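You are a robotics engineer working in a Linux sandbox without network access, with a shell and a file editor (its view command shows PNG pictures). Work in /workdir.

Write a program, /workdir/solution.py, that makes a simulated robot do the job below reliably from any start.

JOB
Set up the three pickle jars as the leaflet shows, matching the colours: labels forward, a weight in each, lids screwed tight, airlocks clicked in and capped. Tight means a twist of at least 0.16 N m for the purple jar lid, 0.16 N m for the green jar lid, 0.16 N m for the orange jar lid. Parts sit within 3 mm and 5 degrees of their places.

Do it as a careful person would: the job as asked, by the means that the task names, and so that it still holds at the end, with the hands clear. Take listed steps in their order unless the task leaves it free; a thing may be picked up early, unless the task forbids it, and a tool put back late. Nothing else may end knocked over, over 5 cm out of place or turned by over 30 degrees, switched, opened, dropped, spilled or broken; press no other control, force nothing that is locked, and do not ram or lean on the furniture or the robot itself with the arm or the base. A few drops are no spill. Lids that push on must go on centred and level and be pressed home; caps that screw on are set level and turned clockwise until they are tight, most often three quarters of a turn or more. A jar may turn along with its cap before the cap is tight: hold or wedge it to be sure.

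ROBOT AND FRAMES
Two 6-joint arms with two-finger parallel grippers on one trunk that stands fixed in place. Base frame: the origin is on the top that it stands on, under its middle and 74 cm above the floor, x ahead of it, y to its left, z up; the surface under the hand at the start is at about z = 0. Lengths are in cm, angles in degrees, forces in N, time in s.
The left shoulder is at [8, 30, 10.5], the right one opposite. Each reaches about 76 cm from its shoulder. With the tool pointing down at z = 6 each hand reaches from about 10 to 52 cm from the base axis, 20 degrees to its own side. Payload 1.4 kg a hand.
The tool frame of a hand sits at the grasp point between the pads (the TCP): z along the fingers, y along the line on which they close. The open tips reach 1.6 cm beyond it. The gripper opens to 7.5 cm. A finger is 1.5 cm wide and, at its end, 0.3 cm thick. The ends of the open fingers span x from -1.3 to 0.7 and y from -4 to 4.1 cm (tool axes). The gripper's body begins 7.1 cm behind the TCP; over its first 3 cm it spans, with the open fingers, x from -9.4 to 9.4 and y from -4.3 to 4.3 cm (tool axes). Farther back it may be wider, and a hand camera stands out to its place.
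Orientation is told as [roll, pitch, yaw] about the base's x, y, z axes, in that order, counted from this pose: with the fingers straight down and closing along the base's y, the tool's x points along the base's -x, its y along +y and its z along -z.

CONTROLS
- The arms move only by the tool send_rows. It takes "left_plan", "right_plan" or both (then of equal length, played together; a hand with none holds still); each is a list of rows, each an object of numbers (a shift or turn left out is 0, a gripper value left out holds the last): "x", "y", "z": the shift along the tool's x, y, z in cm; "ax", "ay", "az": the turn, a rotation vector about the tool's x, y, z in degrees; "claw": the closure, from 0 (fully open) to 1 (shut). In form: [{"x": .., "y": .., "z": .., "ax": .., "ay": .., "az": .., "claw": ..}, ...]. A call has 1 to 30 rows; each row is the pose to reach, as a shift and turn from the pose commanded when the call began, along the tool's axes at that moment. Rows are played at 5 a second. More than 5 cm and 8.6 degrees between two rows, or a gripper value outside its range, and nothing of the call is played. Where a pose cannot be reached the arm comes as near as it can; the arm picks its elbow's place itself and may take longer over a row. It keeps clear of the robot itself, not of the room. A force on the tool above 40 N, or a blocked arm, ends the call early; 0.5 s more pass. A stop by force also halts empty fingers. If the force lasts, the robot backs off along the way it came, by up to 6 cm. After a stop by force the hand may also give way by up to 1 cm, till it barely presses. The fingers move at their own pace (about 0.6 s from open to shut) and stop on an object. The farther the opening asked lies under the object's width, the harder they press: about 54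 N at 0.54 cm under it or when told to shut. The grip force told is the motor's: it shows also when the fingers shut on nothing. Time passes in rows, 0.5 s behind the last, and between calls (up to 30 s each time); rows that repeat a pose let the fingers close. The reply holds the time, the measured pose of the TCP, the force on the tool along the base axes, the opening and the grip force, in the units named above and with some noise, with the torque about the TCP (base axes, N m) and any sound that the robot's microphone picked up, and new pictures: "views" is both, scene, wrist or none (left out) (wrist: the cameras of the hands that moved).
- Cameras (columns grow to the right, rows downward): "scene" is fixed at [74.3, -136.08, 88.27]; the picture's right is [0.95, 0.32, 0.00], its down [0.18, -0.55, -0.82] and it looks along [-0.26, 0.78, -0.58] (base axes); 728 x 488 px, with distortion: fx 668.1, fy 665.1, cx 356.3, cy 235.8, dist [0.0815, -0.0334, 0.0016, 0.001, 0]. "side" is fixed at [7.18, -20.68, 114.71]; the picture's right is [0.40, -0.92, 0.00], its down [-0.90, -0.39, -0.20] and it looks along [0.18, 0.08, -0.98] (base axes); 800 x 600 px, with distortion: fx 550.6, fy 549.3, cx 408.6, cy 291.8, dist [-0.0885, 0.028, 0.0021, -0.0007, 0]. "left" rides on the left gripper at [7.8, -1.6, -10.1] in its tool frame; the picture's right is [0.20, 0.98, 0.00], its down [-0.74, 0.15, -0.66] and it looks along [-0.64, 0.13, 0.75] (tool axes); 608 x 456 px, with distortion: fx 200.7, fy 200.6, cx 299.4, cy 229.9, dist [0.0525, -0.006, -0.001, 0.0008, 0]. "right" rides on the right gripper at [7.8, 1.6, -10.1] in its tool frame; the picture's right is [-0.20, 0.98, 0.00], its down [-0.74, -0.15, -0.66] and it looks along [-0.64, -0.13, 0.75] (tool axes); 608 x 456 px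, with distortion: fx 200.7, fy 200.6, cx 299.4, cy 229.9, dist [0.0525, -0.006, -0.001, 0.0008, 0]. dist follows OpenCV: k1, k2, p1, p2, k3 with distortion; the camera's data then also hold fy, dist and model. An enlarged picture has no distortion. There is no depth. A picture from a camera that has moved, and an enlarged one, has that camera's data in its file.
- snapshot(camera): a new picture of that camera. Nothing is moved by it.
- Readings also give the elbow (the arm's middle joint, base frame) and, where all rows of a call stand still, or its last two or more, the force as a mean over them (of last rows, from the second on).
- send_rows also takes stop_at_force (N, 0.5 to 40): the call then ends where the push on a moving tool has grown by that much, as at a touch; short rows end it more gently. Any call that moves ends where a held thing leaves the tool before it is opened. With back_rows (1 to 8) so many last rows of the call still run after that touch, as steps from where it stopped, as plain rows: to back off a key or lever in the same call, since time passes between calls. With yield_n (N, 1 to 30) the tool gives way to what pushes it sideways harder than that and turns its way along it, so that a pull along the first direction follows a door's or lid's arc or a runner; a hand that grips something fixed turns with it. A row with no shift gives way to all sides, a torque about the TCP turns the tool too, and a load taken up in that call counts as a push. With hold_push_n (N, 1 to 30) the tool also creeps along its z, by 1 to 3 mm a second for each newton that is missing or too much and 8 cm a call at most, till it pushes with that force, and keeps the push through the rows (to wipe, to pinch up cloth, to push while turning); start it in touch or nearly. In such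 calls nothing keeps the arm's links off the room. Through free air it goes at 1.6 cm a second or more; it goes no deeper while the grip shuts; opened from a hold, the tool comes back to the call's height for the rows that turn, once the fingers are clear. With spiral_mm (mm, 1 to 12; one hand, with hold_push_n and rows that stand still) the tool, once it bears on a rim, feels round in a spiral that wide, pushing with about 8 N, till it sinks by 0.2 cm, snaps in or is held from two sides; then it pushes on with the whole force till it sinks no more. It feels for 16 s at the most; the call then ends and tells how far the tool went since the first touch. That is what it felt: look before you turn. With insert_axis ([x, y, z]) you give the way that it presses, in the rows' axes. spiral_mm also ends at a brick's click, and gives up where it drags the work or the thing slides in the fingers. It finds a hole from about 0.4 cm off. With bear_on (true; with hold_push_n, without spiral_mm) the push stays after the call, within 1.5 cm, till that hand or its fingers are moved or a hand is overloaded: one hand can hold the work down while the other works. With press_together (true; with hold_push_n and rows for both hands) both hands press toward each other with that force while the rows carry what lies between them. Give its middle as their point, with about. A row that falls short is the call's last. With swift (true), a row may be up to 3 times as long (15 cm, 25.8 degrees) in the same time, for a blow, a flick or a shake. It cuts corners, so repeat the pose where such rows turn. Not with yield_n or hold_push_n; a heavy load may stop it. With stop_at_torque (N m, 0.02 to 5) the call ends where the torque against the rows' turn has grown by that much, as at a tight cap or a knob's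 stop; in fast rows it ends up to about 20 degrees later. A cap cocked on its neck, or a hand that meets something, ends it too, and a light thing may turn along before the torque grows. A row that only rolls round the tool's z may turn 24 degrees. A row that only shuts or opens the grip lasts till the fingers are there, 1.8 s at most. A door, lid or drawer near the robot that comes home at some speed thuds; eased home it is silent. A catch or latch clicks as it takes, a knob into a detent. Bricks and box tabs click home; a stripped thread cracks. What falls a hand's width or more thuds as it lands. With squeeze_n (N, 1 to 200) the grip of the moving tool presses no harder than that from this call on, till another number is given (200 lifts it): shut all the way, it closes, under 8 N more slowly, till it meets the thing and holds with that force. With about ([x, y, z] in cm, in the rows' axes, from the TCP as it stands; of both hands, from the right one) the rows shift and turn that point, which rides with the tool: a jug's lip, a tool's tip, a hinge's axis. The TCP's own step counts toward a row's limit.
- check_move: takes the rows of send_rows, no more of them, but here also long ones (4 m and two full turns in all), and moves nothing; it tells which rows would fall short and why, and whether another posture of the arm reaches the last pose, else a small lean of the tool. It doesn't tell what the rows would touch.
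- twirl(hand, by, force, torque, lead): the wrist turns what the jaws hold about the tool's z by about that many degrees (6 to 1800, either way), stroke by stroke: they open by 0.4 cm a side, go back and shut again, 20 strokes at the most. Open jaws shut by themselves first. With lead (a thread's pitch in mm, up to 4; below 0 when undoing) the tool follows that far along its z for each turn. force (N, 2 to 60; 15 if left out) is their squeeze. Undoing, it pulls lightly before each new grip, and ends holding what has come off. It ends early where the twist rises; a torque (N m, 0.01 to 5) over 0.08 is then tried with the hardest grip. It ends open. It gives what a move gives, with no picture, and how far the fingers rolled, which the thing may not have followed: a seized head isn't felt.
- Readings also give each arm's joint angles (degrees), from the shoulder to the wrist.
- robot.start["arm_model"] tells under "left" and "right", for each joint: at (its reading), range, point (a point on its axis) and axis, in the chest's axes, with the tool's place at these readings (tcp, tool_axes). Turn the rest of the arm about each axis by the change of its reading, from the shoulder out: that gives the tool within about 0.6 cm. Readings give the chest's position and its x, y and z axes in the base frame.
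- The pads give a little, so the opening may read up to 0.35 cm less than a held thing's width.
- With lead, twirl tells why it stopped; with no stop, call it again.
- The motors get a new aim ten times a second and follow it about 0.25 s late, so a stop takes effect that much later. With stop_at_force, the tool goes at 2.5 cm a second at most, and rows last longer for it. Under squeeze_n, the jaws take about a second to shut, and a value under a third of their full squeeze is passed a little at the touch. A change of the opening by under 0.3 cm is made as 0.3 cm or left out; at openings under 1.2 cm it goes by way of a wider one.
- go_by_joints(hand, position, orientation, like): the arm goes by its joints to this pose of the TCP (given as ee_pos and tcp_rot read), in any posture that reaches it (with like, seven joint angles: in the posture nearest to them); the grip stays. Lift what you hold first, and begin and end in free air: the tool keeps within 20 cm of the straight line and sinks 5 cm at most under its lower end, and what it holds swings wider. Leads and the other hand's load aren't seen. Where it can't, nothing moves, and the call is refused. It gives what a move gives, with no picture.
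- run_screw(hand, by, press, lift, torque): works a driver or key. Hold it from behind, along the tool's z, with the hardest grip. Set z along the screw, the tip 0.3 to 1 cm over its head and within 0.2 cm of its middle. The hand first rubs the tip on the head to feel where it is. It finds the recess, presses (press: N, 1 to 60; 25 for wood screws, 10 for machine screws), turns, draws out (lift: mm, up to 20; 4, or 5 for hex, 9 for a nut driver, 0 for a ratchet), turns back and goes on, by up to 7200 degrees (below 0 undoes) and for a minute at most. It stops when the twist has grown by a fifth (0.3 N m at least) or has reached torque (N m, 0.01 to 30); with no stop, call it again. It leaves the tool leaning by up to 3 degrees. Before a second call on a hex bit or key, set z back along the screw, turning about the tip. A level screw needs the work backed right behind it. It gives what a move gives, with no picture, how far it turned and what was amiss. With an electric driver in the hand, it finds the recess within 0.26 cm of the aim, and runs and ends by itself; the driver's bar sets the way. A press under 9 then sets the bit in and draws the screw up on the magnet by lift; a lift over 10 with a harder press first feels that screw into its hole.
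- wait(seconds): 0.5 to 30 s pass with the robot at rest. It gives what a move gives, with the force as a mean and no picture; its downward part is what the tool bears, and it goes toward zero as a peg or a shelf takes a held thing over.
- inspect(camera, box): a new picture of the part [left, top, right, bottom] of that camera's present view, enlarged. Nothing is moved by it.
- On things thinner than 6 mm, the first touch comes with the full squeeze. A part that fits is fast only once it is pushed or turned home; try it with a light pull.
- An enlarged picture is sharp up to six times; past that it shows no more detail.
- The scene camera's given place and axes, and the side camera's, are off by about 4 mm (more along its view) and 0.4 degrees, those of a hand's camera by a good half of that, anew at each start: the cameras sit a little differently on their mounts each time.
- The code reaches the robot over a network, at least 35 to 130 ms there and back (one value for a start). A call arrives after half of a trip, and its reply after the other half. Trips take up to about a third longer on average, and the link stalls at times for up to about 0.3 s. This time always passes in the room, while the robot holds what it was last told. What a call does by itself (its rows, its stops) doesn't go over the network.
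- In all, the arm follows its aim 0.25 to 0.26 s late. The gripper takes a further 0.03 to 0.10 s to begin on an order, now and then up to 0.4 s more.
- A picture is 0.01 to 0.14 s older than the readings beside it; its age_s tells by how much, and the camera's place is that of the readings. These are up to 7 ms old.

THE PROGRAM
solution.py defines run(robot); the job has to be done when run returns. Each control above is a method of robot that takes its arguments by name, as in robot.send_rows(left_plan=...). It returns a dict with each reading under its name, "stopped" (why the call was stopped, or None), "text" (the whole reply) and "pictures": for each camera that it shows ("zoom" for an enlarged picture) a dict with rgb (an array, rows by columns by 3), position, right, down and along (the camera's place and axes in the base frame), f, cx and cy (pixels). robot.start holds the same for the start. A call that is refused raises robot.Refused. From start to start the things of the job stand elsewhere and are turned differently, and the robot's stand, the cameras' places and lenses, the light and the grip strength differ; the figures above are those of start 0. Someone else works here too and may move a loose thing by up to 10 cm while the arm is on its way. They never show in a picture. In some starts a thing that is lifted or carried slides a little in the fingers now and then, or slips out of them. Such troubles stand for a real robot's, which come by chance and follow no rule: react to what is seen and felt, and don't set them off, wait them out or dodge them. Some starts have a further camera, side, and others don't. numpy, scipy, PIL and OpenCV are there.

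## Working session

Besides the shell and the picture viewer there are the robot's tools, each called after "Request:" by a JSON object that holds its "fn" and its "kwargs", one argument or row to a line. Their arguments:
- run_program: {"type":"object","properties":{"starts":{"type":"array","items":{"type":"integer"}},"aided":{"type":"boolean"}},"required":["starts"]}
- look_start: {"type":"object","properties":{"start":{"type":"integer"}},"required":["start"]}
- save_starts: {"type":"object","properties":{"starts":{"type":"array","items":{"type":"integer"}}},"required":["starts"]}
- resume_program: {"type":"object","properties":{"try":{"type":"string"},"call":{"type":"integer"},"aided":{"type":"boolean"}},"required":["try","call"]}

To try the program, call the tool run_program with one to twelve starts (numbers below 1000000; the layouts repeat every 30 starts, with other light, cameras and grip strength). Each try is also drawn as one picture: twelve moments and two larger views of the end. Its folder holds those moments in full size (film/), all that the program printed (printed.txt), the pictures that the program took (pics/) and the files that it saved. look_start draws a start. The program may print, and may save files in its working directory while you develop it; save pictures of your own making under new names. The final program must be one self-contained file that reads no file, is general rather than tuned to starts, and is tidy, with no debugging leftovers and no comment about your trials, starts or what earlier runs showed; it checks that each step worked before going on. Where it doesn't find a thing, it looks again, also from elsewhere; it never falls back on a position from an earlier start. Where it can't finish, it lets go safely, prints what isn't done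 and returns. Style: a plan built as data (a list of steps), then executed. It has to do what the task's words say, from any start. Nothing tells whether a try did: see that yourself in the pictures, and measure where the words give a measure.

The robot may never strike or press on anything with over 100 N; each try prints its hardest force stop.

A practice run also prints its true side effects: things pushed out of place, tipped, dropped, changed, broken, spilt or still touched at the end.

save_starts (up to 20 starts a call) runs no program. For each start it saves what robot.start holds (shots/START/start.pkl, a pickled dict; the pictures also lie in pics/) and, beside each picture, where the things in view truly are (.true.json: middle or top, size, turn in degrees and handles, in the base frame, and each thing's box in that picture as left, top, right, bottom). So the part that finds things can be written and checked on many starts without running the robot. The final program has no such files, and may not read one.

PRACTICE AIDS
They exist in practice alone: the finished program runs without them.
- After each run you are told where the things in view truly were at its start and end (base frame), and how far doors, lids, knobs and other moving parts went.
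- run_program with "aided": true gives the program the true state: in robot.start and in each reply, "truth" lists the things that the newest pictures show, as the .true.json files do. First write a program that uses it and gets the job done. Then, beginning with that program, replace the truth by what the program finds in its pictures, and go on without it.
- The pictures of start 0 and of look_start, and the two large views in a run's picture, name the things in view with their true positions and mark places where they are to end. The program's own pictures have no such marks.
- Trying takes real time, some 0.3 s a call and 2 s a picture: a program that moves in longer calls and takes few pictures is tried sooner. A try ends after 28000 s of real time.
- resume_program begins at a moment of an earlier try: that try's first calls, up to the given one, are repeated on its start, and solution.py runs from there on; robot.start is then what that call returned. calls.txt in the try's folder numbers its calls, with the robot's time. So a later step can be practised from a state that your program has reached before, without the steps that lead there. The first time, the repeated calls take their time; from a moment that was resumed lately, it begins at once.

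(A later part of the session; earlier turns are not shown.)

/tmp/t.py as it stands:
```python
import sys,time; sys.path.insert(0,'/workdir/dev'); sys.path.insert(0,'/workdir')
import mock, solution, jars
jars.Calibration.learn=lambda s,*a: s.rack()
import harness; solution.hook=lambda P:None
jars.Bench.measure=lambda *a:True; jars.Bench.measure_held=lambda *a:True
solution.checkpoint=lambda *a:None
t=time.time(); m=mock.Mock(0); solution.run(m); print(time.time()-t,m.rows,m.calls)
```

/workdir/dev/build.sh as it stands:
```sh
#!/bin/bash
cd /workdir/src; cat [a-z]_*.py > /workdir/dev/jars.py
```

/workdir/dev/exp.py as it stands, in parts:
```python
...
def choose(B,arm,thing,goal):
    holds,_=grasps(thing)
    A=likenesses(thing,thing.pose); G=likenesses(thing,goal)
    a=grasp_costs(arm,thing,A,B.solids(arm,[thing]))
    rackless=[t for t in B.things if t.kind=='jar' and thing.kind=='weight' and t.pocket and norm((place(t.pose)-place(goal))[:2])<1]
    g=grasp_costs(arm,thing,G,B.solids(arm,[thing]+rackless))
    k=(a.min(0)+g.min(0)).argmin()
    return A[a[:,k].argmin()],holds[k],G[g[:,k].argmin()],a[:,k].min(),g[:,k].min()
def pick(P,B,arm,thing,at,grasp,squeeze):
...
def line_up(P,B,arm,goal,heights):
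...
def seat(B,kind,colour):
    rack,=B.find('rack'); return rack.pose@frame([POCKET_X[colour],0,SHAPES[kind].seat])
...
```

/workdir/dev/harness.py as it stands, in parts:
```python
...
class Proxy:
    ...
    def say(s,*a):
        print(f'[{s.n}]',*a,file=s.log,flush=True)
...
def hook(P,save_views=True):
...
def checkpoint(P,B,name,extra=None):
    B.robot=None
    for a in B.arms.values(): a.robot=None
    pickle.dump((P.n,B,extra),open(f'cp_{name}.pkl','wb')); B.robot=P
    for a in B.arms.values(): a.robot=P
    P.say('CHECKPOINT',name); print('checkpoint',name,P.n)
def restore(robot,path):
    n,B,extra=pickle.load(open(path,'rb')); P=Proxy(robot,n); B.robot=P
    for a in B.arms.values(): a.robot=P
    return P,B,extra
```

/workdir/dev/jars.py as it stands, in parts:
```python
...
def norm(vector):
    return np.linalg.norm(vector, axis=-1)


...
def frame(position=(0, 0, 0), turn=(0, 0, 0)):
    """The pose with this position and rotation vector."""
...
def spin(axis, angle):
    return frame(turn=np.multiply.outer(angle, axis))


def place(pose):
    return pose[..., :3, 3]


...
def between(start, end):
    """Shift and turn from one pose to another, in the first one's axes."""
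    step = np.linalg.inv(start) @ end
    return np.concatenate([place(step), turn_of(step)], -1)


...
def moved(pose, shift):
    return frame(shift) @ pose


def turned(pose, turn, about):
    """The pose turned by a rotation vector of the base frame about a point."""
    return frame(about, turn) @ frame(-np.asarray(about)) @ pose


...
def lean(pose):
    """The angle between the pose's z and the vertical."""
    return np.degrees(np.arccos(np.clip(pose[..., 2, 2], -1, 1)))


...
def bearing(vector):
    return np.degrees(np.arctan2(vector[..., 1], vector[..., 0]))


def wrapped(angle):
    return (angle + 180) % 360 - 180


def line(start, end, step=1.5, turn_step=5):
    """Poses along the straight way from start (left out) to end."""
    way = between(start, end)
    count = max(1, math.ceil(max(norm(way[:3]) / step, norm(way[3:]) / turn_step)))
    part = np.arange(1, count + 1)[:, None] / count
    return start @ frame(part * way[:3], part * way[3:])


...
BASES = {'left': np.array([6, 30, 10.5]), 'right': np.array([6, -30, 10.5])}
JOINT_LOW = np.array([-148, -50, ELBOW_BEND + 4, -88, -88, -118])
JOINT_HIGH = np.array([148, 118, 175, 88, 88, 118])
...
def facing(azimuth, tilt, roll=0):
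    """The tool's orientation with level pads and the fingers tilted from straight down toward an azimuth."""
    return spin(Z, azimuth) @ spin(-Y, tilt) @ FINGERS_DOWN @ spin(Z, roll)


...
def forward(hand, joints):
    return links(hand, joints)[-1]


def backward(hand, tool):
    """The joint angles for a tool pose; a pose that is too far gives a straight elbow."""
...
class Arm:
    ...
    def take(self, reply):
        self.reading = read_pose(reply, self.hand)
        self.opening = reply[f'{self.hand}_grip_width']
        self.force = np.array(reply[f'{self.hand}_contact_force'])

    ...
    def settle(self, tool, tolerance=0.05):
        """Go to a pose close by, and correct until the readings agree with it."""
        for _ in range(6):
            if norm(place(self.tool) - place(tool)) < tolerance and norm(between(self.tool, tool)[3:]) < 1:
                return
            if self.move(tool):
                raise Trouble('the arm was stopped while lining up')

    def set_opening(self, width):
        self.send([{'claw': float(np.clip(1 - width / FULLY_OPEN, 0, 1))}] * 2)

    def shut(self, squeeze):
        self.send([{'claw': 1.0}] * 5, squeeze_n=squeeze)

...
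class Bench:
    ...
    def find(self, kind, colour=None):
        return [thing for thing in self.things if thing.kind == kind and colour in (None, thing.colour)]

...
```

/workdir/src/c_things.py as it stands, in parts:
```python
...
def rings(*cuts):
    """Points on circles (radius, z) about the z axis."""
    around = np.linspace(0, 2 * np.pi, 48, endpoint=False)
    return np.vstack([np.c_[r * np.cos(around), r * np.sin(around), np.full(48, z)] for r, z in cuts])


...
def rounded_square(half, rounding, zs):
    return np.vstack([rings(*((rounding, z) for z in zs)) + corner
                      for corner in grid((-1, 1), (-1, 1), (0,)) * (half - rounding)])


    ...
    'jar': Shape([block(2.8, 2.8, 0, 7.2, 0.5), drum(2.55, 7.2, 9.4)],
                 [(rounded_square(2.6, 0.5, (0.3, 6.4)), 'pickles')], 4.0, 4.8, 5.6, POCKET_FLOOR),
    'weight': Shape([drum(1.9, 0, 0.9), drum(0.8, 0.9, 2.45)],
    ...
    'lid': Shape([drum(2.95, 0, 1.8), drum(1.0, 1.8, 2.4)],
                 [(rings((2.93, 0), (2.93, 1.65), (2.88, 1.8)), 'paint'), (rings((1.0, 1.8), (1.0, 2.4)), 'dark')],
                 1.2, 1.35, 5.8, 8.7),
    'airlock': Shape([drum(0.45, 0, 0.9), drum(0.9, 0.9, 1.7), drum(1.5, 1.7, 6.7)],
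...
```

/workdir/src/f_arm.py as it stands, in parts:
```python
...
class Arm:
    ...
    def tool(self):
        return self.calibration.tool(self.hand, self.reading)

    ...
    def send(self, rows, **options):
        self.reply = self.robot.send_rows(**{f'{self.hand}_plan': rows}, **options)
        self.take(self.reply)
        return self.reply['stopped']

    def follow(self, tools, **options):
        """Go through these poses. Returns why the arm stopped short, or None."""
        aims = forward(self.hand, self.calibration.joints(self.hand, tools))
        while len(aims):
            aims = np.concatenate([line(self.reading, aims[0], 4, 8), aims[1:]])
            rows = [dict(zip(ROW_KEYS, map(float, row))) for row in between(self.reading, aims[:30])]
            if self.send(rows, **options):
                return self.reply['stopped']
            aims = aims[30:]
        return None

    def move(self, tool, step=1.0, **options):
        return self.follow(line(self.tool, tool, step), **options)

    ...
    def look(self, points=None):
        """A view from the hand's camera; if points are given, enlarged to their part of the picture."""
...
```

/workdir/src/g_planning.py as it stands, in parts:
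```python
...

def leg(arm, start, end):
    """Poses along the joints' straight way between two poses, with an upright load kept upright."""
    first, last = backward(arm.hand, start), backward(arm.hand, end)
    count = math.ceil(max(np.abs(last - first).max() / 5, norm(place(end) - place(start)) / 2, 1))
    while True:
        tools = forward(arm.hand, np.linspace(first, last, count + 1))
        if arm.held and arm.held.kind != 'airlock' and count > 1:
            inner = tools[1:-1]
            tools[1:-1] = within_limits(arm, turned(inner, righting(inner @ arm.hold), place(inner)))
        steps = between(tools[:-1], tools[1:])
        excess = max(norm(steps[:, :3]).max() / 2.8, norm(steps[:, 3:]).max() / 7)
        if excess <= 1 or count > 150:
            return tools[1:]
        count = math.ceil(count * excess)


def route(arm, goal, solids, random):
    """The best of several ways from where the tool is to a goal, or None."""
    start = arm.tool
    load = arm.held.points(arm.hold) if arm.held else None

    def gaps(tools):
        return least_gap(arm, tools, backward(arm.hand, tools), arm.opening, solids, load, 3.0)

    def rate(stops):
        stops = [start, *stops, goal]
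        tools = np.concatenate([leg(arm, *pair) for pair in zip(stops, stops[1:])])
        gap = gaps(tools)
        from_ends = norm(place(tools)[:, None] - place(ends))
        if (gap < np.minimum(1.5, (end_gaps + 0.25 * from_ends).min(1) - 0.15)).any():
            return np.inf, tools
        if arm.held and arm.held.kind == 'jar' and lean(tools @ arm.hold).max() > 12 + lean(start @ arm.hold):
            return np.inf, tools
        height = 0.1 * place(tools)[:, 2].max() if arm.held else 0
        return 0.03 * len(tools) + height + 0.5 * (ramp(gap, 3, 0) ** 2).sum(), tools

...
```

View /tmp/a.png

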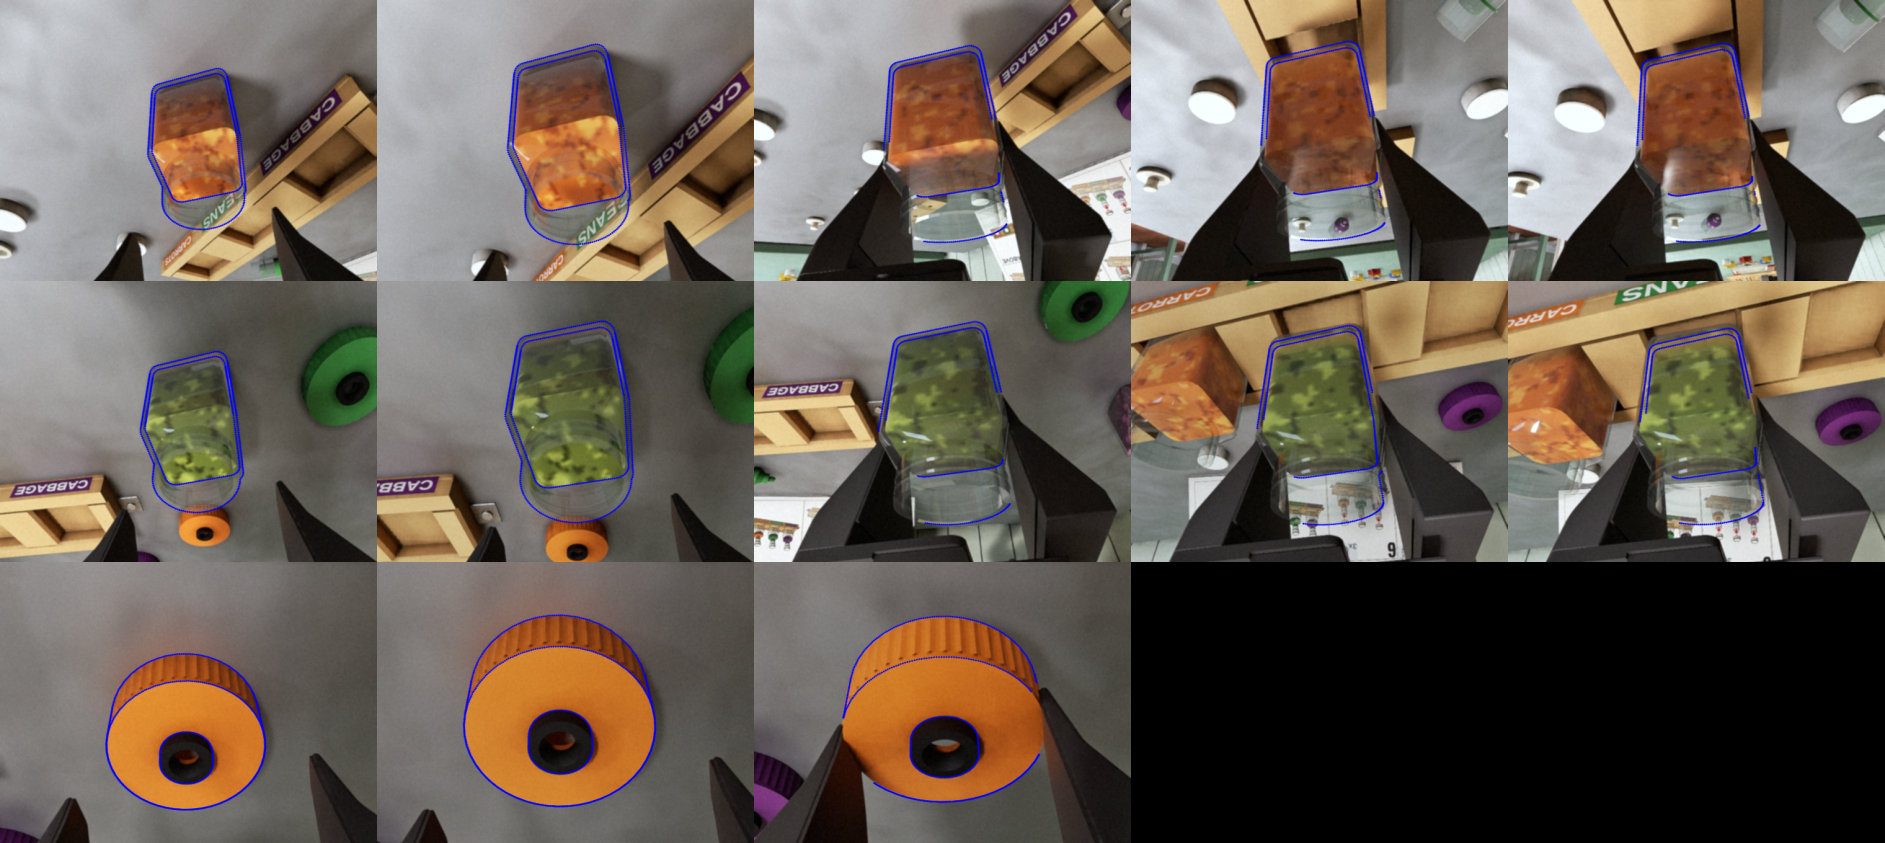

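```bash
cd /workdir; python - <<'E'
p='src/c_things.py'; s=open(p).read()
s=s.replace("""[(rounded_square(2.6, 0.5, (0.3, 6.4)), 'pickles')], 4.0""","""[(rounded_square(2.6, 0.7, (0.3, 6.35)), 'pickles'), (rounded_square(2.8, 0.75, (0, 6.8)), 'glass'),
                  (rings((2.5, 7.6), (2.5, 9.4)), 'glass')], 4.0""")
s=s.replace("""[(rings((2.93, 0), (2.93, 1.65), (2.88, 1.8)), 'paint'), (rings((1.0, 1.8), (1.0, 2.4)), 'dark')],
                 1.2""","""[(rings((2.89, 0), (2.9, 1.8)), 'paint'), (rings((2.9, 1.8)), 'top'),
                  (rings((0.97, 1.8), (0.95, 2.37)), 'dark')], 1.2""")
open(p,'w').write(s)
p='src/g_planning.py'; s=open(p).read()
old=s[s.index("def leg(arm, start, end):"):s.index("def route(")]
new='''def sweep(arm, start, end, parts):
    """Poses between two, swinging round the arm's base and about the vertical, so that a load stays upright."""
    ends = moved(np.array([start, end]), -BASES[arm.hand])
    headings = bearing(place(ends))
    ends = spin(-Z, headings) @ ends
    twists = wrapped(bearing(ends[:, :3, 1]) - 90)
    first, last = spin(-Z, twists) @ frame(-place(ends)) @ ends
    share = np.c_[1 - parts, parts]
    tools = frame(share @ place(ends), np.outer(share @ twists, Z)) @ first @ frame(turn=np.outer(parts, between(first, last)[3:]))
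    return moved(spin(Z, share @ headings) @ tools, BASES[arm.hand])


def leg(arm, start, end):
    """Poses from one to another: in a sweep if there is a load and the joints allow, else straight by the joints."""
    first, last = backward(arm.hand, start), backward(arm.hand, end)
    count = math.ceil(max(np.abs(last - first).max() / 5, norm(place(end) - place(start)) / 2, 1))
    for _ in range(2):
        parts = np.linspace(0, 1, count + 1)
        tools = forward(arm.hand, np.linspace(first, last, count + 1))
        if arm.held:
            swept = sweep(arm, start, end, parts)
            joints = backward(arm.hand, swept[1:-1])
            if ((joints > JOINT_LOW) & (joints < JOINT_HIGH)).all() and (np.abs(np.diff(joints, axis=0)) < 20).all():
                tools = swept
        steps = between(tools[:-1], tools[1:])
        count = math.ceil(count * max(norm(steps[:, :3]).max() / 2.8, norm(steps[:, 3:]).max() / 7, 1))
    return tools[1:]


'''
s=s.replace(old,new)
s=s.replace("""        height = 0.1 * place(tools)[:, 2].max() if arm.held else 0
        return 0.03 * len(tools) + height + 0.5""","""        risk = 0.1 * place(tools)[:, 2].max() if arm.held else 0
        if arm.held and arm.held.kind != 'airlock':
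            risk += 0.05 * lean(tools @ arm.hold).max()
        return 0.03 * len(tools) + risk + 0.5""")
open(p,'w').write(s)
p='src/f_arm.py'; s=open(p).read()
s=s.replace("""        aims = forward(self.hand, self.calibration.joints(self.hand, tools))
        while len(aims):
            aims = np.concatenate([line(self.reading, aims[0], 4, 8), aims[1:]])
""","""        aims = forward(self.hand, self.calibration.joints(self.hand, tools))
        while len(aims):
            aims = np.concatenate([line(*pair, 4, 8) for pair in zip([self.reading, *aims], aims)])
""")
open(p,'w').write(s)
E
dev/build.sh; cat > solution.py <<'E'
import sys; sys.path.insert(0,'/workdir/dev')
from exp import *
def down(arm): return [float(v) for v in arm.tool[:3,:3].T@-Z]
def run(robot):
    P,B,_=restore(robot,'/workdir/runs/009_start0/cp_weights.pkl'); hook(P); R=B.arms['right']
    c='orange'; lid,=B.find('lid',c)
    at,g,goal,c1,c2=choose(B,R,lid,seat(B,'lid',c)); P.say('plan',c1,c2,lean(g))
    pick(P,B,R,lid,at,g,200)
    goal=line_up(P,B,R,goal,(4,2.1,2.1)); look(P,R,lid)
    checkpoint(P,B,'lid',goal)
    for h in (1.5,1.2,0.9,0.6,0.3):
        s=R.move(moved(goal@np.linalg.inv(R.hold),h*Z),0.25); P.say('h',h,place(R.tool@R.hold)-place(goal))
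        look(P,R,lid)
    checkpoint(P,B,'lidon',goal)
    R.send([{}]*5,hold_push_n=5,insert_axis=down(R)); P.say('pushed',place(R.tool@R.hold)-place(goal)); look(P,R,lid)
    for k in range(3):
        T=R.tool
        R.follow(turned(T,np.outer(-np.arange(1,6)*6.0,Z),place(T@R.hold)),hold_push_n=5,insert_axis=down(R),stop_at_torque=0.3)
        P.say('turned',place(R.tool@R.hold)-place(goal),R.joints); look(P,R,lid)
E
sed -i 's/^t=time.time/import pickle\nt=time.time/' /tmp/t.py
```

```text
(no output)
```

Request:
{"fn": "resume_program", "kwargs": {
  "try": "009_start0",
  "call": 172,
  "aided": true
}}

```text
start 0: the program ran to its end; ended at 224 s after 45 calls; force stops 1, the hardest at 42 N; side effects: pj lid carrots is still touched; picture: runs/010_start0/film.png
truly, at the start (base frame, cm): jar of cabbage middle [8.0, 10.7, 4.7], turned 140.0 degrees; pickle weight middle [53.6, -46.8, 1.2], turned 169.0 degrees; airlock cap middle [63.4, -26.2, 0.8], turned 118.0 degrees; jar of beans middle [15.3, -13.6, 4.7], turned 51.0 degrees; pickle weight middle [38.0, -55.8, 1.2], turned -143.0 degrees; airlock cap middle [41.7, -39.0, 0.8], turned -31.0 degrees; jar of carrots middle [27.1, -27.2, 4.7], turned -179.0 degrees; pickle weight middle [63.5, -63.9, 1.2], turned 16.0 degrees; airlock cap middle [32.8, -49.0, 0.8], turned 42.0 degrees; purple jar lid middle [39.6, -5.2, 1.2], turned -95.0 degrees; purple airlock middle [70.7, -60.4, 1.5], turned -75.0 degrees; green jar lid middle [7.3, -6.1, 1.2], turned -118.0 degrees; green airlock middle [53.1, -20.4, 1.5], turned -85.0 degrees; orange jar lid middle [26.4, -3.7, 1.2], turned -146.0 degrees; orange airlock middle [76.5, -48.5, 1.5], turned -142.0 degrees; leaflet middle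 [67.4, -5.4, 13.3], turned -55.0 degrees
truly, at the end (base frame, cm): jar of cabbage middle [8.0, 10.7, 4.7], turned 140.0 degrees; pickle weight middle [40.0, -23.1, 8.4], turned -167.0 degrees; airlock cap middle [63.4, -26.2, 0.8], turned 118.0 degrees; jar of beans middle [40.2, -23.3, 5.5], turned 45.0 degrees; pickle weight middle [47.1, -30.3, 8.4], turned -104.0 degrees; airlock cap middle [41.7, -39.0, 0.8], turned -31.0 degrees; jar of carrots middle [47.3, -30.4, 5.5], turned 135.0 degrees; pickle weight middle [63.5, -63.9, 1.2], turned 16.0 degrees; airlock cap middle [32.8, -49.0, 0.8], turned 42.0 degrees; purple jar lid middle [39.6, -5.2, 1.2], turned -95.0 degrees; purple airlock middle [70.7, -60.4, 1.5], turned -75.0 degrees; green jar lid middle [7.3, -6.1, 1.2], turned -118.0 degrees; green airlock middle [53.1, -20.4, 1.5], turned -85.0 degrees; orange jar lid middle [47.3, -30.4, 10.8], turned 70.0 degrees; orange airlock middle [76.5, -48.5, 1.5], turned -142.0 degrees; airlock stand middle [65.8, -41.0, 0.9], turned -45.0 degrees
checkpoint lid 199
checkpoint lidon 209
```

```bash
cd /workdir; cut -c1-420 runs/010_start0/log.txt | sed "s/'name': //; s/'size': [^]]*], //"
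```

```text
[172] plan 0.15507987923897326 1.0368918932883526 170.00000000000003
[173] send_rows {'right_plan': 2} t 184.3 pos [38.47, -23.39, 13.85] F [0.25, -0.36, -0.02] T [-0.04, 0.01, 0.01] w 7.51 0.1 stops so far: 1, the hardest at 42 N
[174] send_rows {'right_plan': 18} t 188.5 pos [26.02, -4.41, 6.72] F [-0.7, -0.5, 1.4] T [-0.03, 0.05, 0.02] w 7.51 0.0 stops so far: 1, the hardest at 42 N
[175] send_rows {'right_plan': 1} t 189.3 pos [25.96, -4.39, 6.43] F [-0.8, 0.2, 1.1] T [-0.03, 0.0, 0.0] w 7.51 0.2 stops so far: 1, the hardest at 42 N
[176]   fit orange lid q 0.90 738 moved [ 0.31 -0.34  0.41  0.   -0.    0.  ] at [26.86 -3.65  1.61] lean 0.0 err [0.46 0.05 0.41] tilt 0 yaw -146.0 54.0
[176] measured True
[177] send_rows {'right_plan': 1} t 190.4 pos [26.45, -4.19, 6.53] F [-1.1, -2.2, -0.5] T [0.01, -0.02, -0.01] w 7.51 0.0 stops so far: 1, the hardest at 42 N
[178] send_rows {'right_plan': 1} t 191.2 pos [26.42, -4.27, 6.63] F [-1.1, 1.0, -1.0] T [0.0, -0.05, 0.0] w 7.51 0.1 stops so far: 1, the hardest at 42 N
[179]   fit orange lid q 0.89 785 moved [ 0.01 -0.1   0.06  0.   -0.    0.  ] at [26.95 -3.7   1.67] lean 0.0 err [0.55 0.   0.47] tilt 0 yaw -146.0 54.0
[179] measured True
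[180] send_rows {'right_plan': 1} t 192.3 pos [26.59, -4.4, 6.86] F [0.0, 0.8, -1.7] T [0.02, -0.04, 0.02] w 7.51 0.1 stops so far: 1, the hardest at 42 N
[181] send_rows {'right_plan': 7} t 194.3 pos [26.52, -4.41, 2.97] F [0.2, -0.4, 1.6] T [-0.02, 0.01, 0.0] w 7.51 0.0 stops so far: 1, the hardest at 42 N
[182] send_rows {'right_plan': 1} t 195.1 pos [26.52, -4.35, 2.83] F [-0.4, -0.2, -0.4] T [0.02, -0.01, -0.02] w 7.51 0.2 stops so far: 1, the hardest at 42 N
[183] send_rows {'right_plan': 5, 'squeeze_n': 200} t 196.9 pos [26.48, -4.31, 2.81] F [-1.26, -2.12, 1.64] T [0.06, 0.0, -0.01] w 5.75 54.1 stops so far: 1, the hardest at 42 N
[183] hold [ 0.06 -0.05  0.01  0.13 -0.45 -0.21]
[184] send_rows {'right_plan': 4} t 198.3 pos [26.47, -4.18, 6.44] F [0.2, 0.4, -0.6] T [0.02, -0.02, 0.02] w 5.75 54.3 stops so far: 1, the hardest at 42 N
[185]   fit orange lid q 0.79 591 moved [-0.    0.06 -0.12  0.41  0.23  0.11] at [26.86 -3.5   5.17] lean 0.4 err [0.46 0.1  0.47] tilt 0 yaw -146.0 54.3
[185] held True
[186] send_rows {'right_plan': 24} t 204.0 pos [47.2, -30.7, 15.16] F [5.5, 0.0, 1.4] T [-0.02, -0.04, 0.0] w 5.75 54.4 stops so far: 1, the hardest at 42 N
[187]   fit orange lid q 0.68 591 moved [ 0.   -0.02 -0.   -0.2  -0.05  0.11] at [ 48.04 -30.69  13.89] lean 0.4 err [0.34 0.11 0.09] tilt 1 yaw 155.0 -5.2
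[188]   fit rack q 0.92 118 moved [-0.07 -0.06  0.01 -0.04  0.08 -0.02] at [ 40.79 -23.39   1.21] lean 0.1
[188] local [-0.05 -0.04  0.01 -0.05  0.07 -0.02]
[189] send_rows {'right_plan': 2} t 205.3 pos [46.78, -30.48, 13.29] F [4.6, -0.3, 2.5] T [0.01, 0.05, -0.01] w 5.75 54.3 stops so far: 1, the hardest at 42 N
[190] send_rows {'right_plan': 1} t 206.1 pos [47.24, -30.36, 13.54] F [-4.2, 0.0, -1.3] T [0.03, 0.0, 0.05] w 5.75 54.0 stops so far: 1, the hardest at 42 N
[191] send_rows {'right_plan': 1} t 206.9 pos [46.92, -30.51, 13.12] F [3.4, 0.1, 1.4] T [-0.03, 0.02, 0.03] w 5.75 53.6 stops so far: 1, the hardest at 42 N
[192] send_rows {'right_plan': 1} t 207.7 pos [47.12, -30.53, 13.44] F [-3.1, 1.0, -2.3] T [0.04, -0.01, -0.01] w 5.75 54.3 stops so far: 1, the hardest at 42 N
[193] send_rows {'right_plan': 1} t 208.5 pos [46.88, -30.51, 13.32] F [4.5, -0.4, 1.0] T [0.03, 0.01, 0.01] w 5.75 54.0 stops so far: 1, the hardest at 42 N
[194] send_rows {'right_plan': 1} t 209.3 pos [47.05, -30.5, 13.47] F [-2.6, 0.0, -1.5] T [-0.01, 0.05, 0.01] w 5.75 53.7 stops so far: 1, the hardest at 42 N
[195]   fit orange lid q 0.70 588 moved [ 0.04 -0.    0.06 -0.06  0.03  0.14] at [ 47.94 -30.48  12.18] lean 0.1 err [0.34 0.02 0.08] tilt 1 yaw 155.0 -5.2
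[196]   fit rack q 0.93 129 moved [-0.04 -0.03 -0.02 -0.04  0.05 -0.01] at [ 40.82 -23.39   1.18] lean 0.1
[196] local [-0.03 -0.02 -0.01 -0.04  0.05 -0.01]
[197] send_rows {'right_plan': 1} t 210.5 pos [46.95, -30.6, 13.24] F [1.4, -0.3, 0.9] T [0.04, 0.05, -0.01] w 5.75 54.3 stops so far: 1, the hardest at 42 N
[198] send_rows {'right_plan': 1} t 211.3 pos [47.01, -30.54, 13.28] F [-1.6, -0.1, -0.5] T [0.02, 0.0, -0.02] w 5.75 54.1 stops so far: 1, the hardest at 42 N
[199] TRUE {'orange jar lid', 'centre': [47.5, -30.5, 11.9], 'yaw': 155.0, 'tilt': 1, 'foot_top_z': [10.7, 13.1]} believed [ 47.88 -30.49  11.95]
[199] CHECKPOINT lid
[200] send_rows {'right_plan': 3} t 212.6 pos [47.07, -30.51, 12.78] F [4.2, 0.1, 2.6] T [-0.03, 0.06, 0.02] w 5.75 53.6 stops so far: 1, the hardest at 42 N
[200] h 1.5 [0.05 0.01 1.58]
[201] TRUE {'orange jar lid', 'centre': [47.6, -30.5, 11.4], 'yaw': 155.0, 'tilt': 1, 'foot_top_z': [10.2, 12.7]} believed [ 47.91 -30.51  11.49]
[202] send_rows {'right_plan': 2} t 213.6 pos [47.12, -30.53, 12.65] F [3.2, 0.7, 5.5] T [-0.07, 0.07, 0.03] w 5.75 53.4 stops so far: 1, the hardest at 42 N
[202] h 1.2 [ 0.12 -0.01  1.46]
[203] TRUE {'orange jar lid', 'centre': [47.6, -30.5, 11.4], 'yaw': 155.0, 'tilt': 2, 'foot_top_z': [10.0, 12.7]} believed [ 47.99 -30.5   11.36]
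[204] send_rows {'right_plan': 3} t 214.9 pos [47.27, -30.57, 12.29] F [2.5, -0.6, 6.8] T [0.16, 0.02, -0.01] w 5.75 53.2 stops so far: 1, the hardest at 42 N
[204] h 0.9 [ 0.27 -0.05  1.11]
[205] TRUE {'orange jar lid', 'centre': [47.8, -30.5, 11.1], 'yaw': 153.0, 'tilt': 10, 'foot_top_z': [9.3, 12.9]} believed [ 48.14 -30.53  10.97]
[206] send_rows {'right_plan': 3} t 216.2 pos [47.21, -30.6, 12.17] F [0.3, 0.2, 17.5] T [0.0, -0.13, 0.03] w 5.75 52.7 stops so far: 1, the hardest at 42 N
[206] h 0.6 [ 0.21 -0.08  0.98]
[207] TRUE {'orange jar lid', 'centre': [47.7, -30.5, 11.1], 'yaw': 153.0, 'tilt': 9, 'foot_top_z': [9.4, 12.9]} believed [ 48.09 -30.6   10.87]
[208] send_rows {'right_plan': 3} t 217.5 pos [47.11, -30.43, 11.96] F [-0.1, -0.9, 23.4] T [-0.07, -0.09, 0.02] w 5.75 53.1 stops so far: 1, the hardest at 42 N
[208] h 0.3 [0.12 0.09 0.78]
[209] TRUE {'orange jar lid', 'centre': [47.7, -30.5, 11.1], 'yaw': 153.0, 'tilt': 9, 'foot_top_z': [9.4, 12.9]} believed [ 47.97 -30.42  10.66]
[209] CHECKPOINT lidon
[210] send_rows {'right_plan': 5, 'hold_push_n': 5, 'insert_axis': [0.18563851288564806, 0.002679932924964869, 0.9826144515999767]} t 219.2 pos [47.2, -30.4, 12.24] F [-1.22, 0.08, 10.33] T [-0.06, -0.12, -0.01] w 5.75 53.4 stops so far: 1, the hardest at 42 N
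[210] pushed [0.18 0.12 1.04]
[211] TRUE {'orange jar lid', 'centre': [47.7, -30.5, 11.1], 'yaw': 153.0, 'tilt': 9, 'foot_top_z': [9.4, 12.9]} believed [ 48.08 -30.37  10.92]
[212] send_rows {'right_plan': 5, 'hold_push_n': 5, 'insert_axis': [0.17225169279569708, 0.0037579854353044445, 0.9850458019170908], 'stop_at_torque': 0.3} t 220.9 pos [46.91, -30.23, 12.19] F [-1.7, 0.3, 3.8] T [-0.08, -0.12, 0.05] w 5.71 52.1 stops so far: 1, the hardest at 42 N
[212] turned [-0.11  0.13  0.97] [-1.23 36.24 56.55 81.72  5.46 30.63]
[213] TRUE {'orange jar lid', 'centre': [47.4, -30.4, 11.0], 'yaw': 124.0, 'tilt': 6, 'foot_top_z': [9.5, 12.6]} believed [ 47.78 -30.39  10.85]
[214] send_rows {'right_plan': 5, 'hold_push_n': 5, 'insert_axis': [0.159180538199966, 0.016831694530794368, 0.9871059975086725], 'stop_at_torque': 0.3} t 222.6 pos [46.93, -29.97, 11.95] F [-3.5, 0.1, 2.9] T [-0.04, -0.28, 0.07] w 5.71 52.7 stops so far: 1, the hardest at 42 N
[214] turned [-0.11  0.27  0.72] [-2.1  36.3  56.96 85.13  7.74 59.85]
[215] TRUE {'orange jar lid', 'centre': [47.3, -30.4, 10.8], 'yaw': 94.0, 'tilt': 0, 'foot_top_z': [9.6, 12.0]} believed [ 47.78 -30.25  10.62]
[216] send_rows {'right_plan': 5, 'hold_push_n': 5, 'insert_axis': [0.15054063978247978, 0.015201462414214705, 0.9884869403863414], 'stop_at_torque': 0.3} t 224.1 pos [47.06, -29.89, 11.87] F [3.2, -0.1, 9.2] T [-0.08, 0.05, 0.04] w 5.71 53.2 right hand out of reach, approached as far as the arm can: row 4 (row 4: joint 4 at its end (1 is at the shoulder); short by 0.0 cm and 1.0 degrees) stops so far: 1, the hardest
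[216] turned [-0.01  0.27  0.66] [-2.53 35.13 58.97 87.08  8.31 83.02]
[217] TRUE {'orange jar lid', 'centre': [47.3, -30.4, 10.8], 'yaw': 70.0, 'tilt': 0, 'foot_top_z': [9.6, 12.0]} believed [ 47.83 -30.28  10.56]
```

```bash
cd /workdir; cat > solution.py <<'E'
import sys; sys.path.insert(0,'/workdir/dev')
from exp import *
def down(arm): return [float(v) for v in arm.tool[:3,:3].T@-Z]
def run(robot):
    P,B,goal=restore(robot,'/workdir/runs/010_start0/cp_lidon.pkl'); P.n=217; hook(P); R=B.arms['right']; R.take(robot.start) if 'right_ee_pos' in robot.start else R.take(P.wait(seconds=0.5))
    lid=R.held
    R.set_opening(7.2); R.held=None
    centre=place(goal)+[0,0,0.9]
    head=bearing(centre-BASES['right'])
    for k in range(5):
        T=frame(centre+1.35*Z)@facing(head+55,20)@frame(-Z)
        R.follow(leg(R,R.tool,T) if k==0 else turned(R.tool,np.outer(np.arange(1,16)*110/15,Z),centre)); R.settle(T,0.15)
        R.shut(30); look(P,R,lid)
        for j in range(3):
            T=R.tool
            s=R.follow(turned(T,np.outer(-np.arange(1,7)*110/18,Z),centre),hold_push_n=3,insert_axis=down(R),stop_at_torque=0.4)
            P.say('turned',place(R.tool@frame(Z))-centre,R.joints); t=look(P,R,lid)
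            if s: break
        centre[2]=t['foot_top_z'][0]
        R.set_opening(7.2)
        if s: break
    look(P,R,lid)
E
```

```text
(no output)
```

Request:
{"fn": "resume_program", "kwargs": {
  "try": "010_start0",
  "call": 217,
  "aided": true
}}

```text
start 0: the program ran to its end; ended at 298 s after 59 calls; force stops 0; side effects: none; picture: runs/011_start0/film.png
truly, at the start (base frame, cm): jar of cabbage middle [8.0, 10.7, 4.7], turned 140.0 degrees; pickle weight middle [53.6, -46.8, 1.2], turned 169.0 degrees; airlock cap middle [63.4, -26.2, 0.8], turned 118.0 degrees; jar of beans middle [15.3, -13.6, 4.7], turned 51.0 degrees; pickle weight middle [38.0, -55.8, 1.2], turned -143.0 degrees; airlock cap middle [41.7, -39.0, 0.8], turned -31.0 degrees; jar of carrots middle [27.1, -27.2, 4.7], turned -179.0 degrees; pickle weight middle [63.5, -63.9, 1.2], turned 16.0 degrees; airlock cap middle [32.8, -49.0, 0.8], turned 42.0 degrees; purple jar lid middle [39.6, -5.2, 1.2], turned -95.0 degrees; purple airlock middle [70.7, -60.4, 1.5], turned -75.0 degrees; green jar lid middle [7.3, -6.1, 1.2], turned -118.0 degrees; green airlock middle [53.1, -20.4, 1.5], turned -85.0 degrees; orange jar lid middle [26.4, -3.7, 1.2], turned -146.0 degrees; orange airlock middle [76.5, -48.5, 1.5], turned -142.0 degrees; leaflet middle [67.4, -5.4, 13.3], turned -55.0 degrees
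truly, at the end (base frame, cm): jar of cabbage middle [8.0, 10.7, 4.7], turned 140.0 degrees; pickle weight middle [40.0, -23.1, 8.4], turned -167.0 degrees; airlock cap middle [63.4, -26.2, 0.8], turned 118.0 degrees; jar of beans middle [40.2, -23.3, 5.5], turned 45.0 degrees; pickle weight middle [47.1, -30.2, 8.4], turned -106.0 degrees; airlock cap middle [41.7, -39.0, 0.8], turned -31.0 degrees; jar of carrots middle [47.4, -30.4, 5.5], turned 133.0 degrees; pickle weight middle [63.5, -63.9, 1.2], turned 16.0 degrees; airlock cap middle [32.8, -49.0, 0.8], turned 42.0 degrees; purple jar lid middle [39.6, -5.2, 1.2], turned -95.0 degrees; purple airlock middle [70.7, -60.4, 1.5], turned -75.0 degrees; green jar lid middle [7.3, -6.1, 1.2], turned -118.0 degrees; green airlock middle [53.1, -20.4, 1.5], turned -85.0 degrees; orange jar lid middle [47.4, -30.4, 10.2], turned -110.0 degrees; orange airlock middle [76.5, -48.5, 1.5], turned -142.0 degrees; airlock stand middle [65.8, -41.0, 0.9], turned -45.0 degrees
```

```bash
cd /workdir; cat > dev/lg.sh <<'E'
#!/bin/bash
sed -E "s/'name': //; s/'size': [^]]*], //; s/stops so far.*//; s/'insert_axis': [^]]*],?//; s/'(right|left)_plan': /n/; s/send_rows //; s/ believed None//" /workdir/runs/$1*/log.txt | cut -c1-${2:-300}
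E
chmod +x dev/lg.sh; dev/lg.sh 011
```

```text
[218] {n2} t 225.2 pos [46.67, -29.93, 11.6] F [-1.38, 0.27, 0.8] T [0.04, -0.02, 0.03] w 7.21 0.0 
[219] {n29} t 231.6 pos [47.04, -30.86, 11.78] F [2.4, -0.8, 1.1] T [-0.02, 0.05, 0.02] w 7.21 0.0 
[220] {n1} t 232.4 pos [47.2, -30.72, 11.95] F [-1.7, 0.3, -0.6] T [-0.02, 0.01, -0.01] w 7.21 0.2 
[221] {n5, 'squeeze_n': 30} t 234.8 pos [47.2, -30.73, 11.97] F [2.13, 0.01, 0.36] T [-0.03, -0.04, -0.03] w 5.75 26.2 
[222] TRUE {'orange jar lid', 'centre': [47.3, -30.4, 10.8], 'yaw': 75.0, 'tilt': 0, 'foot_top_z': [9.6, 12.0]}
[223] {n6, 'hold_push_n': 3,  'stop_at_torque': 0.4} t 236.7 pos [47.1, -30.54, 11.86] F [1.1, 0.1, 2.7] T [-0.13, 0.02, 0.05] w 5.75 26.4 
[223] turned [0.05 0.11 1.39] [ -1.55  23.49  77.23  61.64  -7.46 -21.34]
[224] TRUE {'orange jar lid', 'centre': [47.5, -30.4, 10.8], 'yaw': 39.0, 'tilt': 1, 'foot_top_z': [9.5, 12.0]}
[225] {n6, 'hold_push_n': 3,  'stop_at_torque': 0.4} t 238.6 pos [47.1, -30.36, 11.8] F [-3.8, -0.2, 2.1] T [-0.04, -0.03, 0.04] w 5.75 25.9 
[225] turned [0.17 0.06 1.33] [ 0.43 23.56 77.3  61.21  6.2  14.95]
[226] TRUE {'orange jar lid', 'centre': [47.5, -30.5, 10.7], 'yaw': 3.0, 'tilt': 1, 'foot_top_z': [9.5, 12.0]}
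[227] {n6, 'hold_push_n': 3,  'stop_at_torque': 0.4} t 240.5 pos [46.95, -30.19, 11.8] F [-0.2, 0.8, 3.2] T [-0.08, 0.03, 0.01] w 5.75 26.2 
[227] turned [ 0.   -0.01  1.29] [ 1.69 27.5  71.05 71.3  16.5  52.05]
[228] TRUE {'orange jar lid', 'centre': [47.3, -30.5, 10.7], 'yaw': -34.0, 'tilt': 1, 'foot_top_z': [9.4, 11.9]}
[229] {n2} t 241.8 pos [47.0, -30.21, 11.59] F [-0.84, 0.2, 1.6] T [0.0, 0.04, 0.03] w 7.17 0.1 
[230] {n15} t 245.4 pos [47.44, -30.81, 11.45] F [-2.6, 1.2, -1.6] T [0.01, -0.05, -0.02] w 7.17 0.1 
[231] {n1} t 246.2 pos [47.19, -30.78, 11.68] F [-3.5, 0.5, -2.1] T [-0.05, -0.03, -0.03] w 7.17 0.0 
[232] {n5, 'squeeze_n': 30} t 248.4 pos [47.28, -30.68, 11.72] F [-1.61, -0.21, 0.06] T [0.02, -0.01, -0.01] w 5.71 25.9 
[233] TRUE {'orange jar lid', 'centre': [47.4, -30.4, 10.7], 'yaw': -34.0, 'tilt': 0, 'foot_top_z': [9.5, 11.9]}
[234] {n6, 'hold_push_n': 3,  'stop_at_torque': 0.4} t 250.3 pos [47.06, -30.63, 11.67] F [2.7, 0.7, 2.8] T [-0.13, 0.01, 0.05] w 5.71 26.2 
[234] turned [0.01 0.02 1.37] [ -1.72  23.66  77.39  61.61  -7.65 -21.64]
[235] TRUE {'orange jar lid', 'centre': [47.4, -30.5, 10.6], 'yaw': -70.0, 'tilt': 1, 'foot_top_z': [9.4, 11.9]}
[236] {n6, 'hold_push_n': 3,  'stop_at_torque': 0.4} t 252.2 pos [46.99, -30.43, 11.63] F [-3.0, 0.3, 0.4] T [-0.09, 0.0, 0.04] w 5.71 25.8 
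[236] turned [ 0.05 -0.    1.33] [ 0.07 23.62 77.54 61.22  5.45 14.54]
[237] TRUE {'orange jar lid', 'centre': [47.4, -30.5, 10.6], 'yaw': -106.0, 'tilt': 1, 'foot_top_z': [9.4, 11.9]}
[238] {n6, 'hold_push_n': 3,  'stop_at_torque': 0.4} t 254.1 pos [46.99, -30.25, 11.59] F [-3.3, 0.7, 5.3] T [-0.2, 0.05, 0.04] w 5.71 26.4 
[238] turned [ 0.04 -0.07  1.26] [ 1.49 27.35 71.75 70.54 16.22 51.9 ]
[239] TRUE {'orange jar lid', 'centre': [47.3, -30.5, 10.6], 'yaw': -143.0, 'tilt': 1, 'foot_top_z': [9.3, 11.8]}
[240] {n2} t 255.4 pos [46.89, -30.19, 11.36] F [-0.27, 0.32, 1.88] T [0.0, -0.01, 0.07] w 7.21 0.0 
[241] {n15} t 259.0 pos [47.26, -30.94, 11.36] F [-3.0, 0.9, -0.8] T [0.0, -0.02, -0.07] w 7.21 0.0 
[242] {n1} t 259.8 pos [47.37, -30.64, 11.59] F [-3.5, 0.5, -0.9] T [-0.04, -0.03, 0.01] w 7.21 0.0 
[243] {n1} t 260.6 pos [47.26, -30.69, 11.54] F [0.8, -0.6, 1.1] T [0.04, -0.02, 0.0] w 7.21 0.1 
[244] {n5, 'squeeze_n': 30} t 262.8 pos [47.27, -30.67, 11.49] F [-2.34, -0.02, 0.24] T [0.0, -0.11, -0.04] w 5.78 31.6 
[245] TRUE {'orange jar lid', 'centre': [47.4, -30.4, 10.5], 'yaw': -143.0, 'tilt': 0, 'foot_top_z': [9.3, 11.8]}
[246] {n6, 'hold_push_n': 3,  'stop_at_torque': 0.4} t 264.7 pos [47.04, -30.56, 11.4] F [2.1, 0.0, 5.5] T [-0.08, -0.07, 0.05] w 5.78 31.8 
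[246] turned [-0.01  0.08  1.2 ] [ -1.38  23.87  77.67  61.36  -6.88 -20.96]
[247] TRUE {'orange jar lid', 'centre': [47.4, -30.5, 10.5], 'yaw': -179.0, 'tilt': 1, 'foot_top_z': [9.3, 11.8]}
[248] {n6, 'hold_push_n': 3,  'stop_at_torque': 0.4} t 266.6 pos [46.94, -30.47, 11.4] F [2.9, 1.1, 6.1] T [-0.19, 0.08, 0.06] w 5.78 31.5 
[248] turned [-0.   -0.05  1.2 ] [ 0.03 23.83 77.72 61.21  5.66 15.2 ]
[249] TRUE {'orange jar lid', 'centre': [47.4, -30.6, 10.5], 'yaw': 145.0, 'tilt': 1, 'foot_top_z': [9.2, 11.8]}
[250] {n6, 'hold_push_n': 3,  'stop_at_torque': 0.4} t 268.5 pos [46.89, -30.2, 11.33] F [-3.7, -0.6, 3.0] T [-0.13, 0.0, 0.1] w 5.78 31.7 
[250] turned [-0.06 -0.02  1.09] [ 1.4  27.46 72.12 70.51 15.92 52.49]
[251] TRUE {'orange jar lid', 'centre': [47.3, -30.5, 10.5], 'yaw': 108.0, 'tilt': 1, 'foot_top_z': [9.2, 11.7]}
[252] {n2} t 269.8 pos [46.96, -30.18, 11.07] F [-2.05, -0.09, 0.43] T [0.02, 0.01, 0.03] w 7.17 0.0 
[253] {n15} t 273.4 pos [47.18, -30.8, 11.01] F [1.1, -0.1, 1.1] T [0.03, 0.02, -0.05] w 7.17 0.1 
[254] {n1} t 274.2 pos [47.27, -30.71, 11.45] F [-3.1, 1.0, -1.3] T [-0.03, -0.01, -0.07] w 7.17 0.1 
[255] {n5, 'squeeze_n': 30} t 276.3 pos [47.3, -30.65, 11.41] F [1.42, 0.03, 0.9] T [-0.09, 0.03, 0.02] w 5.78 26.6 
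[256] TRUE {'orange jar lid', 'centre': [47.4, -30.4, 10.4], 'yaw': 108.0, 'tilt': 0, 'foot_top_z': [9.2, 11.6]}
[257] {n6, 'hold_push_n': 3,  'stop_at_torque': 0.4} t 278.2 pos [47.13, -30.63, 11.34] F [2.2, 0.5, 5.9] T [-0.15, 0.05, 0.1] w 5.78 25.9 
[257] turned [0.08 0.02 1.24] [ -1.68  23.96  77.69  61.15  -7.48 -21.33]
[258] TRUE {'orange jar lid', 'centre': [47.4, -30.5, 10.4], 'yaw': 72.0, 'tilt': 1, 'foot_top_z': [9.2, 11.6]}
[259] {n6, 'hold_push_n': 3,  'stop_at_torque': 0.4} t 280.1 pos [47.06, -30.45, 11.26] F [-3.6, 0.6, 1.5] T [-0.06, -0.06, 0.09] w 5.78 26.4 
[259] turned [ 0.12 -0.03  1.16] [ 0.09 23.8  78.12 60.53  5.67 14.94]
[260] TRUE {'orange jar lid', 'centre': [47.4, -30.5, 10.4], 'yaw': 35.0, 'tilt': 1, 'foot_top_z': [9.1, 11.6]}
[261] {n6, 'hold_push_n': 3,  'stop_at_torque': 0.4} t 282.0 pos [46.98, -30.26, 11.21] F [-3.1, 0.5, 6.0] T [-0.14, 0.01, 0.03] w 5.78 26.5 
[261] turned [ 0.03 -0.08  1.08] [ 1.39 27.32 72.64 69.75 16.02 52.  ]
[262] TRUE {'orange jar lid', 'centre': [47.3, -30.5, 10.3], 'yaw': -1.0, 'tilt': 1, 'foot_top_z': [9.1, 11.6]}
[263] {n2} t 283.3 pos [46.95, -30.23, 11.07] F [-1.73, -0.13, 0.85] T [0.03, -0.04, -0.01] w 7.17 0.2 
[264] {n15} t 286.9 pos [47.28, -30.83, 11.01] F [0.7, 0.6, 0.8] T [0.05, 0.01, 0.01] w 7.17 0.0 
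[265] {n1} t 287.7 pos [47.3, -30.83, 11.28] F [-4.1, 0.6, -0.7] T [-0.01, -0.03, 0.0] w 7.17 0.1 
[266] {n1} t 288.5 pos [47.3, -30.61, 11.39] F [2.3, -0.5, 2.0] T [0.01, 0.05, 0.05] w 7.17 0.0 
[267] {n5, 'squeeze_n': 30} t 290.7 pos [47.27, -30.61, 11.32] F [2.65, -0.25, 1.98] T [0.01, 0.05, 0.02] w 5.78 26.7 
[268] TRUE {'orange jar lid', 'centre': [47.4, -30.4, 10.3], 'yaw': -1.0, 'tilt': 0, 'foot_top_z': [9.1, 11.5]}
[269] {n6, 'hold_push_n': 3,  'stop_at_torque': 0.4} t 292.6 pos [47.11, -30.51, 11.23] F [0.6, -0.7, 3.2] T [-0.14, -0.06, 0.07] w 5.78 26.4 
[269] turned [0.06 0.14 1.23] [ -1.47  24.07  77.77  61.11  -7.29 -20.96]
[270] TRUE {'orange jar lid', 'centre': [47.4, -30.4, 10.3], 'yaw': -37.0, 'tilt': 0, 'foot_top_z': [9.0, 11.5]}
[271] {n6, 'hold_push_n': 3,  'stop_at_torque': 0.4} t 294.5 pos [47.0, -30.32, 11.19] F [-3.6, -0.6, 0.3] T [-0.13, 0.02, 0.03] w 5.78 26.8 
[271] turned [0.06 0.11 1.19] [ 0.18 23.7  78.42 60.39  5.48 15.04]
[272] TRUE {'orange jar lid', 'centre': [47.4, -30.5, 10.2], 'yaw': -74.0, 'tilt': 0, 'foot_top_z': [9.0, 11.5]}
[273] {n6, 'hold_push_n': 3,  'stop_at_torque': 0.4} t 296.4 pos [46.99, -30.14, 11.11] F [-2.8, 0.9, 4.6] T [-0.11, 0.15, 0.05] w 5.78 26.8 
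[273] turned [0.04 0.04 1.08] [ 1.53 27.45 72.67 69.75 16.   52.36]
[274] TRUE {'orange jar lid', 'centre': [47.3, -30.4, 10.2], 'yaw': -110.0, 'tilt': 0, 'foot_top_z': [9.0, 11.4]}
[275] {n2} t 297.7 pos [47.01, -30.1, 10.89] F [-0.98, 0.12, 0.97] T [-0.02, 0.0, 0.01] w 7.17 0.0 
[276] TRUE {'orange jar lid', 'centre': [47.4, -30.4, 10.2], 'yaw': -110.0, 'tilt': 0, 'foot_top_z': [9.0, 11.4]}
```

```bash
cd /workdir; cat > solution.py <<'E'
import sys; sys.path.insert(0,'/workdir/dev')
from exp import *
def down(arm): return [float(v) for v in arm.tool[:3,:3].T@-Z]
def run(robot):
    P,B,goal=restore(robot,'/workdir/runs/010_start0/cp_lidon.pkl'); P.n=276; hook(P); R=B.arms['right']; R.take(P.wait(seconds=0.5))
    lid=R.held; R.held=None
    centre=place(goal)+[0,0,0.3]
    head=bearing(centre-BASES['right']); stops=0
    for k in range(6):
        T=frame(centre+1.35*Z)@facing(head+55,20)@frame(-Z)
        R.follow(leg(R,R.tool,T)); R.settle(T,0.15)
        R.shut(30); look(P,R,lid)
        T=R.tool
        s=R.follow(turned(T,np.outer(-np.arange(1,23)*5,Z),centre),hold_push_n=3,insert_axis=down(R),stop_at_torque=0.3)
        P.say('turned',norm(between(T,R.tool)[3:])); t=look(P,R,lid)
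        if s: P.wait(seconds=0.6); stops+=1
        centre[2]=t['foot_top_z'][0]
        R.set_opening(7.2)
        if stops==2: break
    look(P,R,lid); R.move(moved(R.tool,4*Z)); lid.pose=goal; lid.pocket='orange'
    checkpoint(P,B,'screwed')
E
```

```text
(no output)
```

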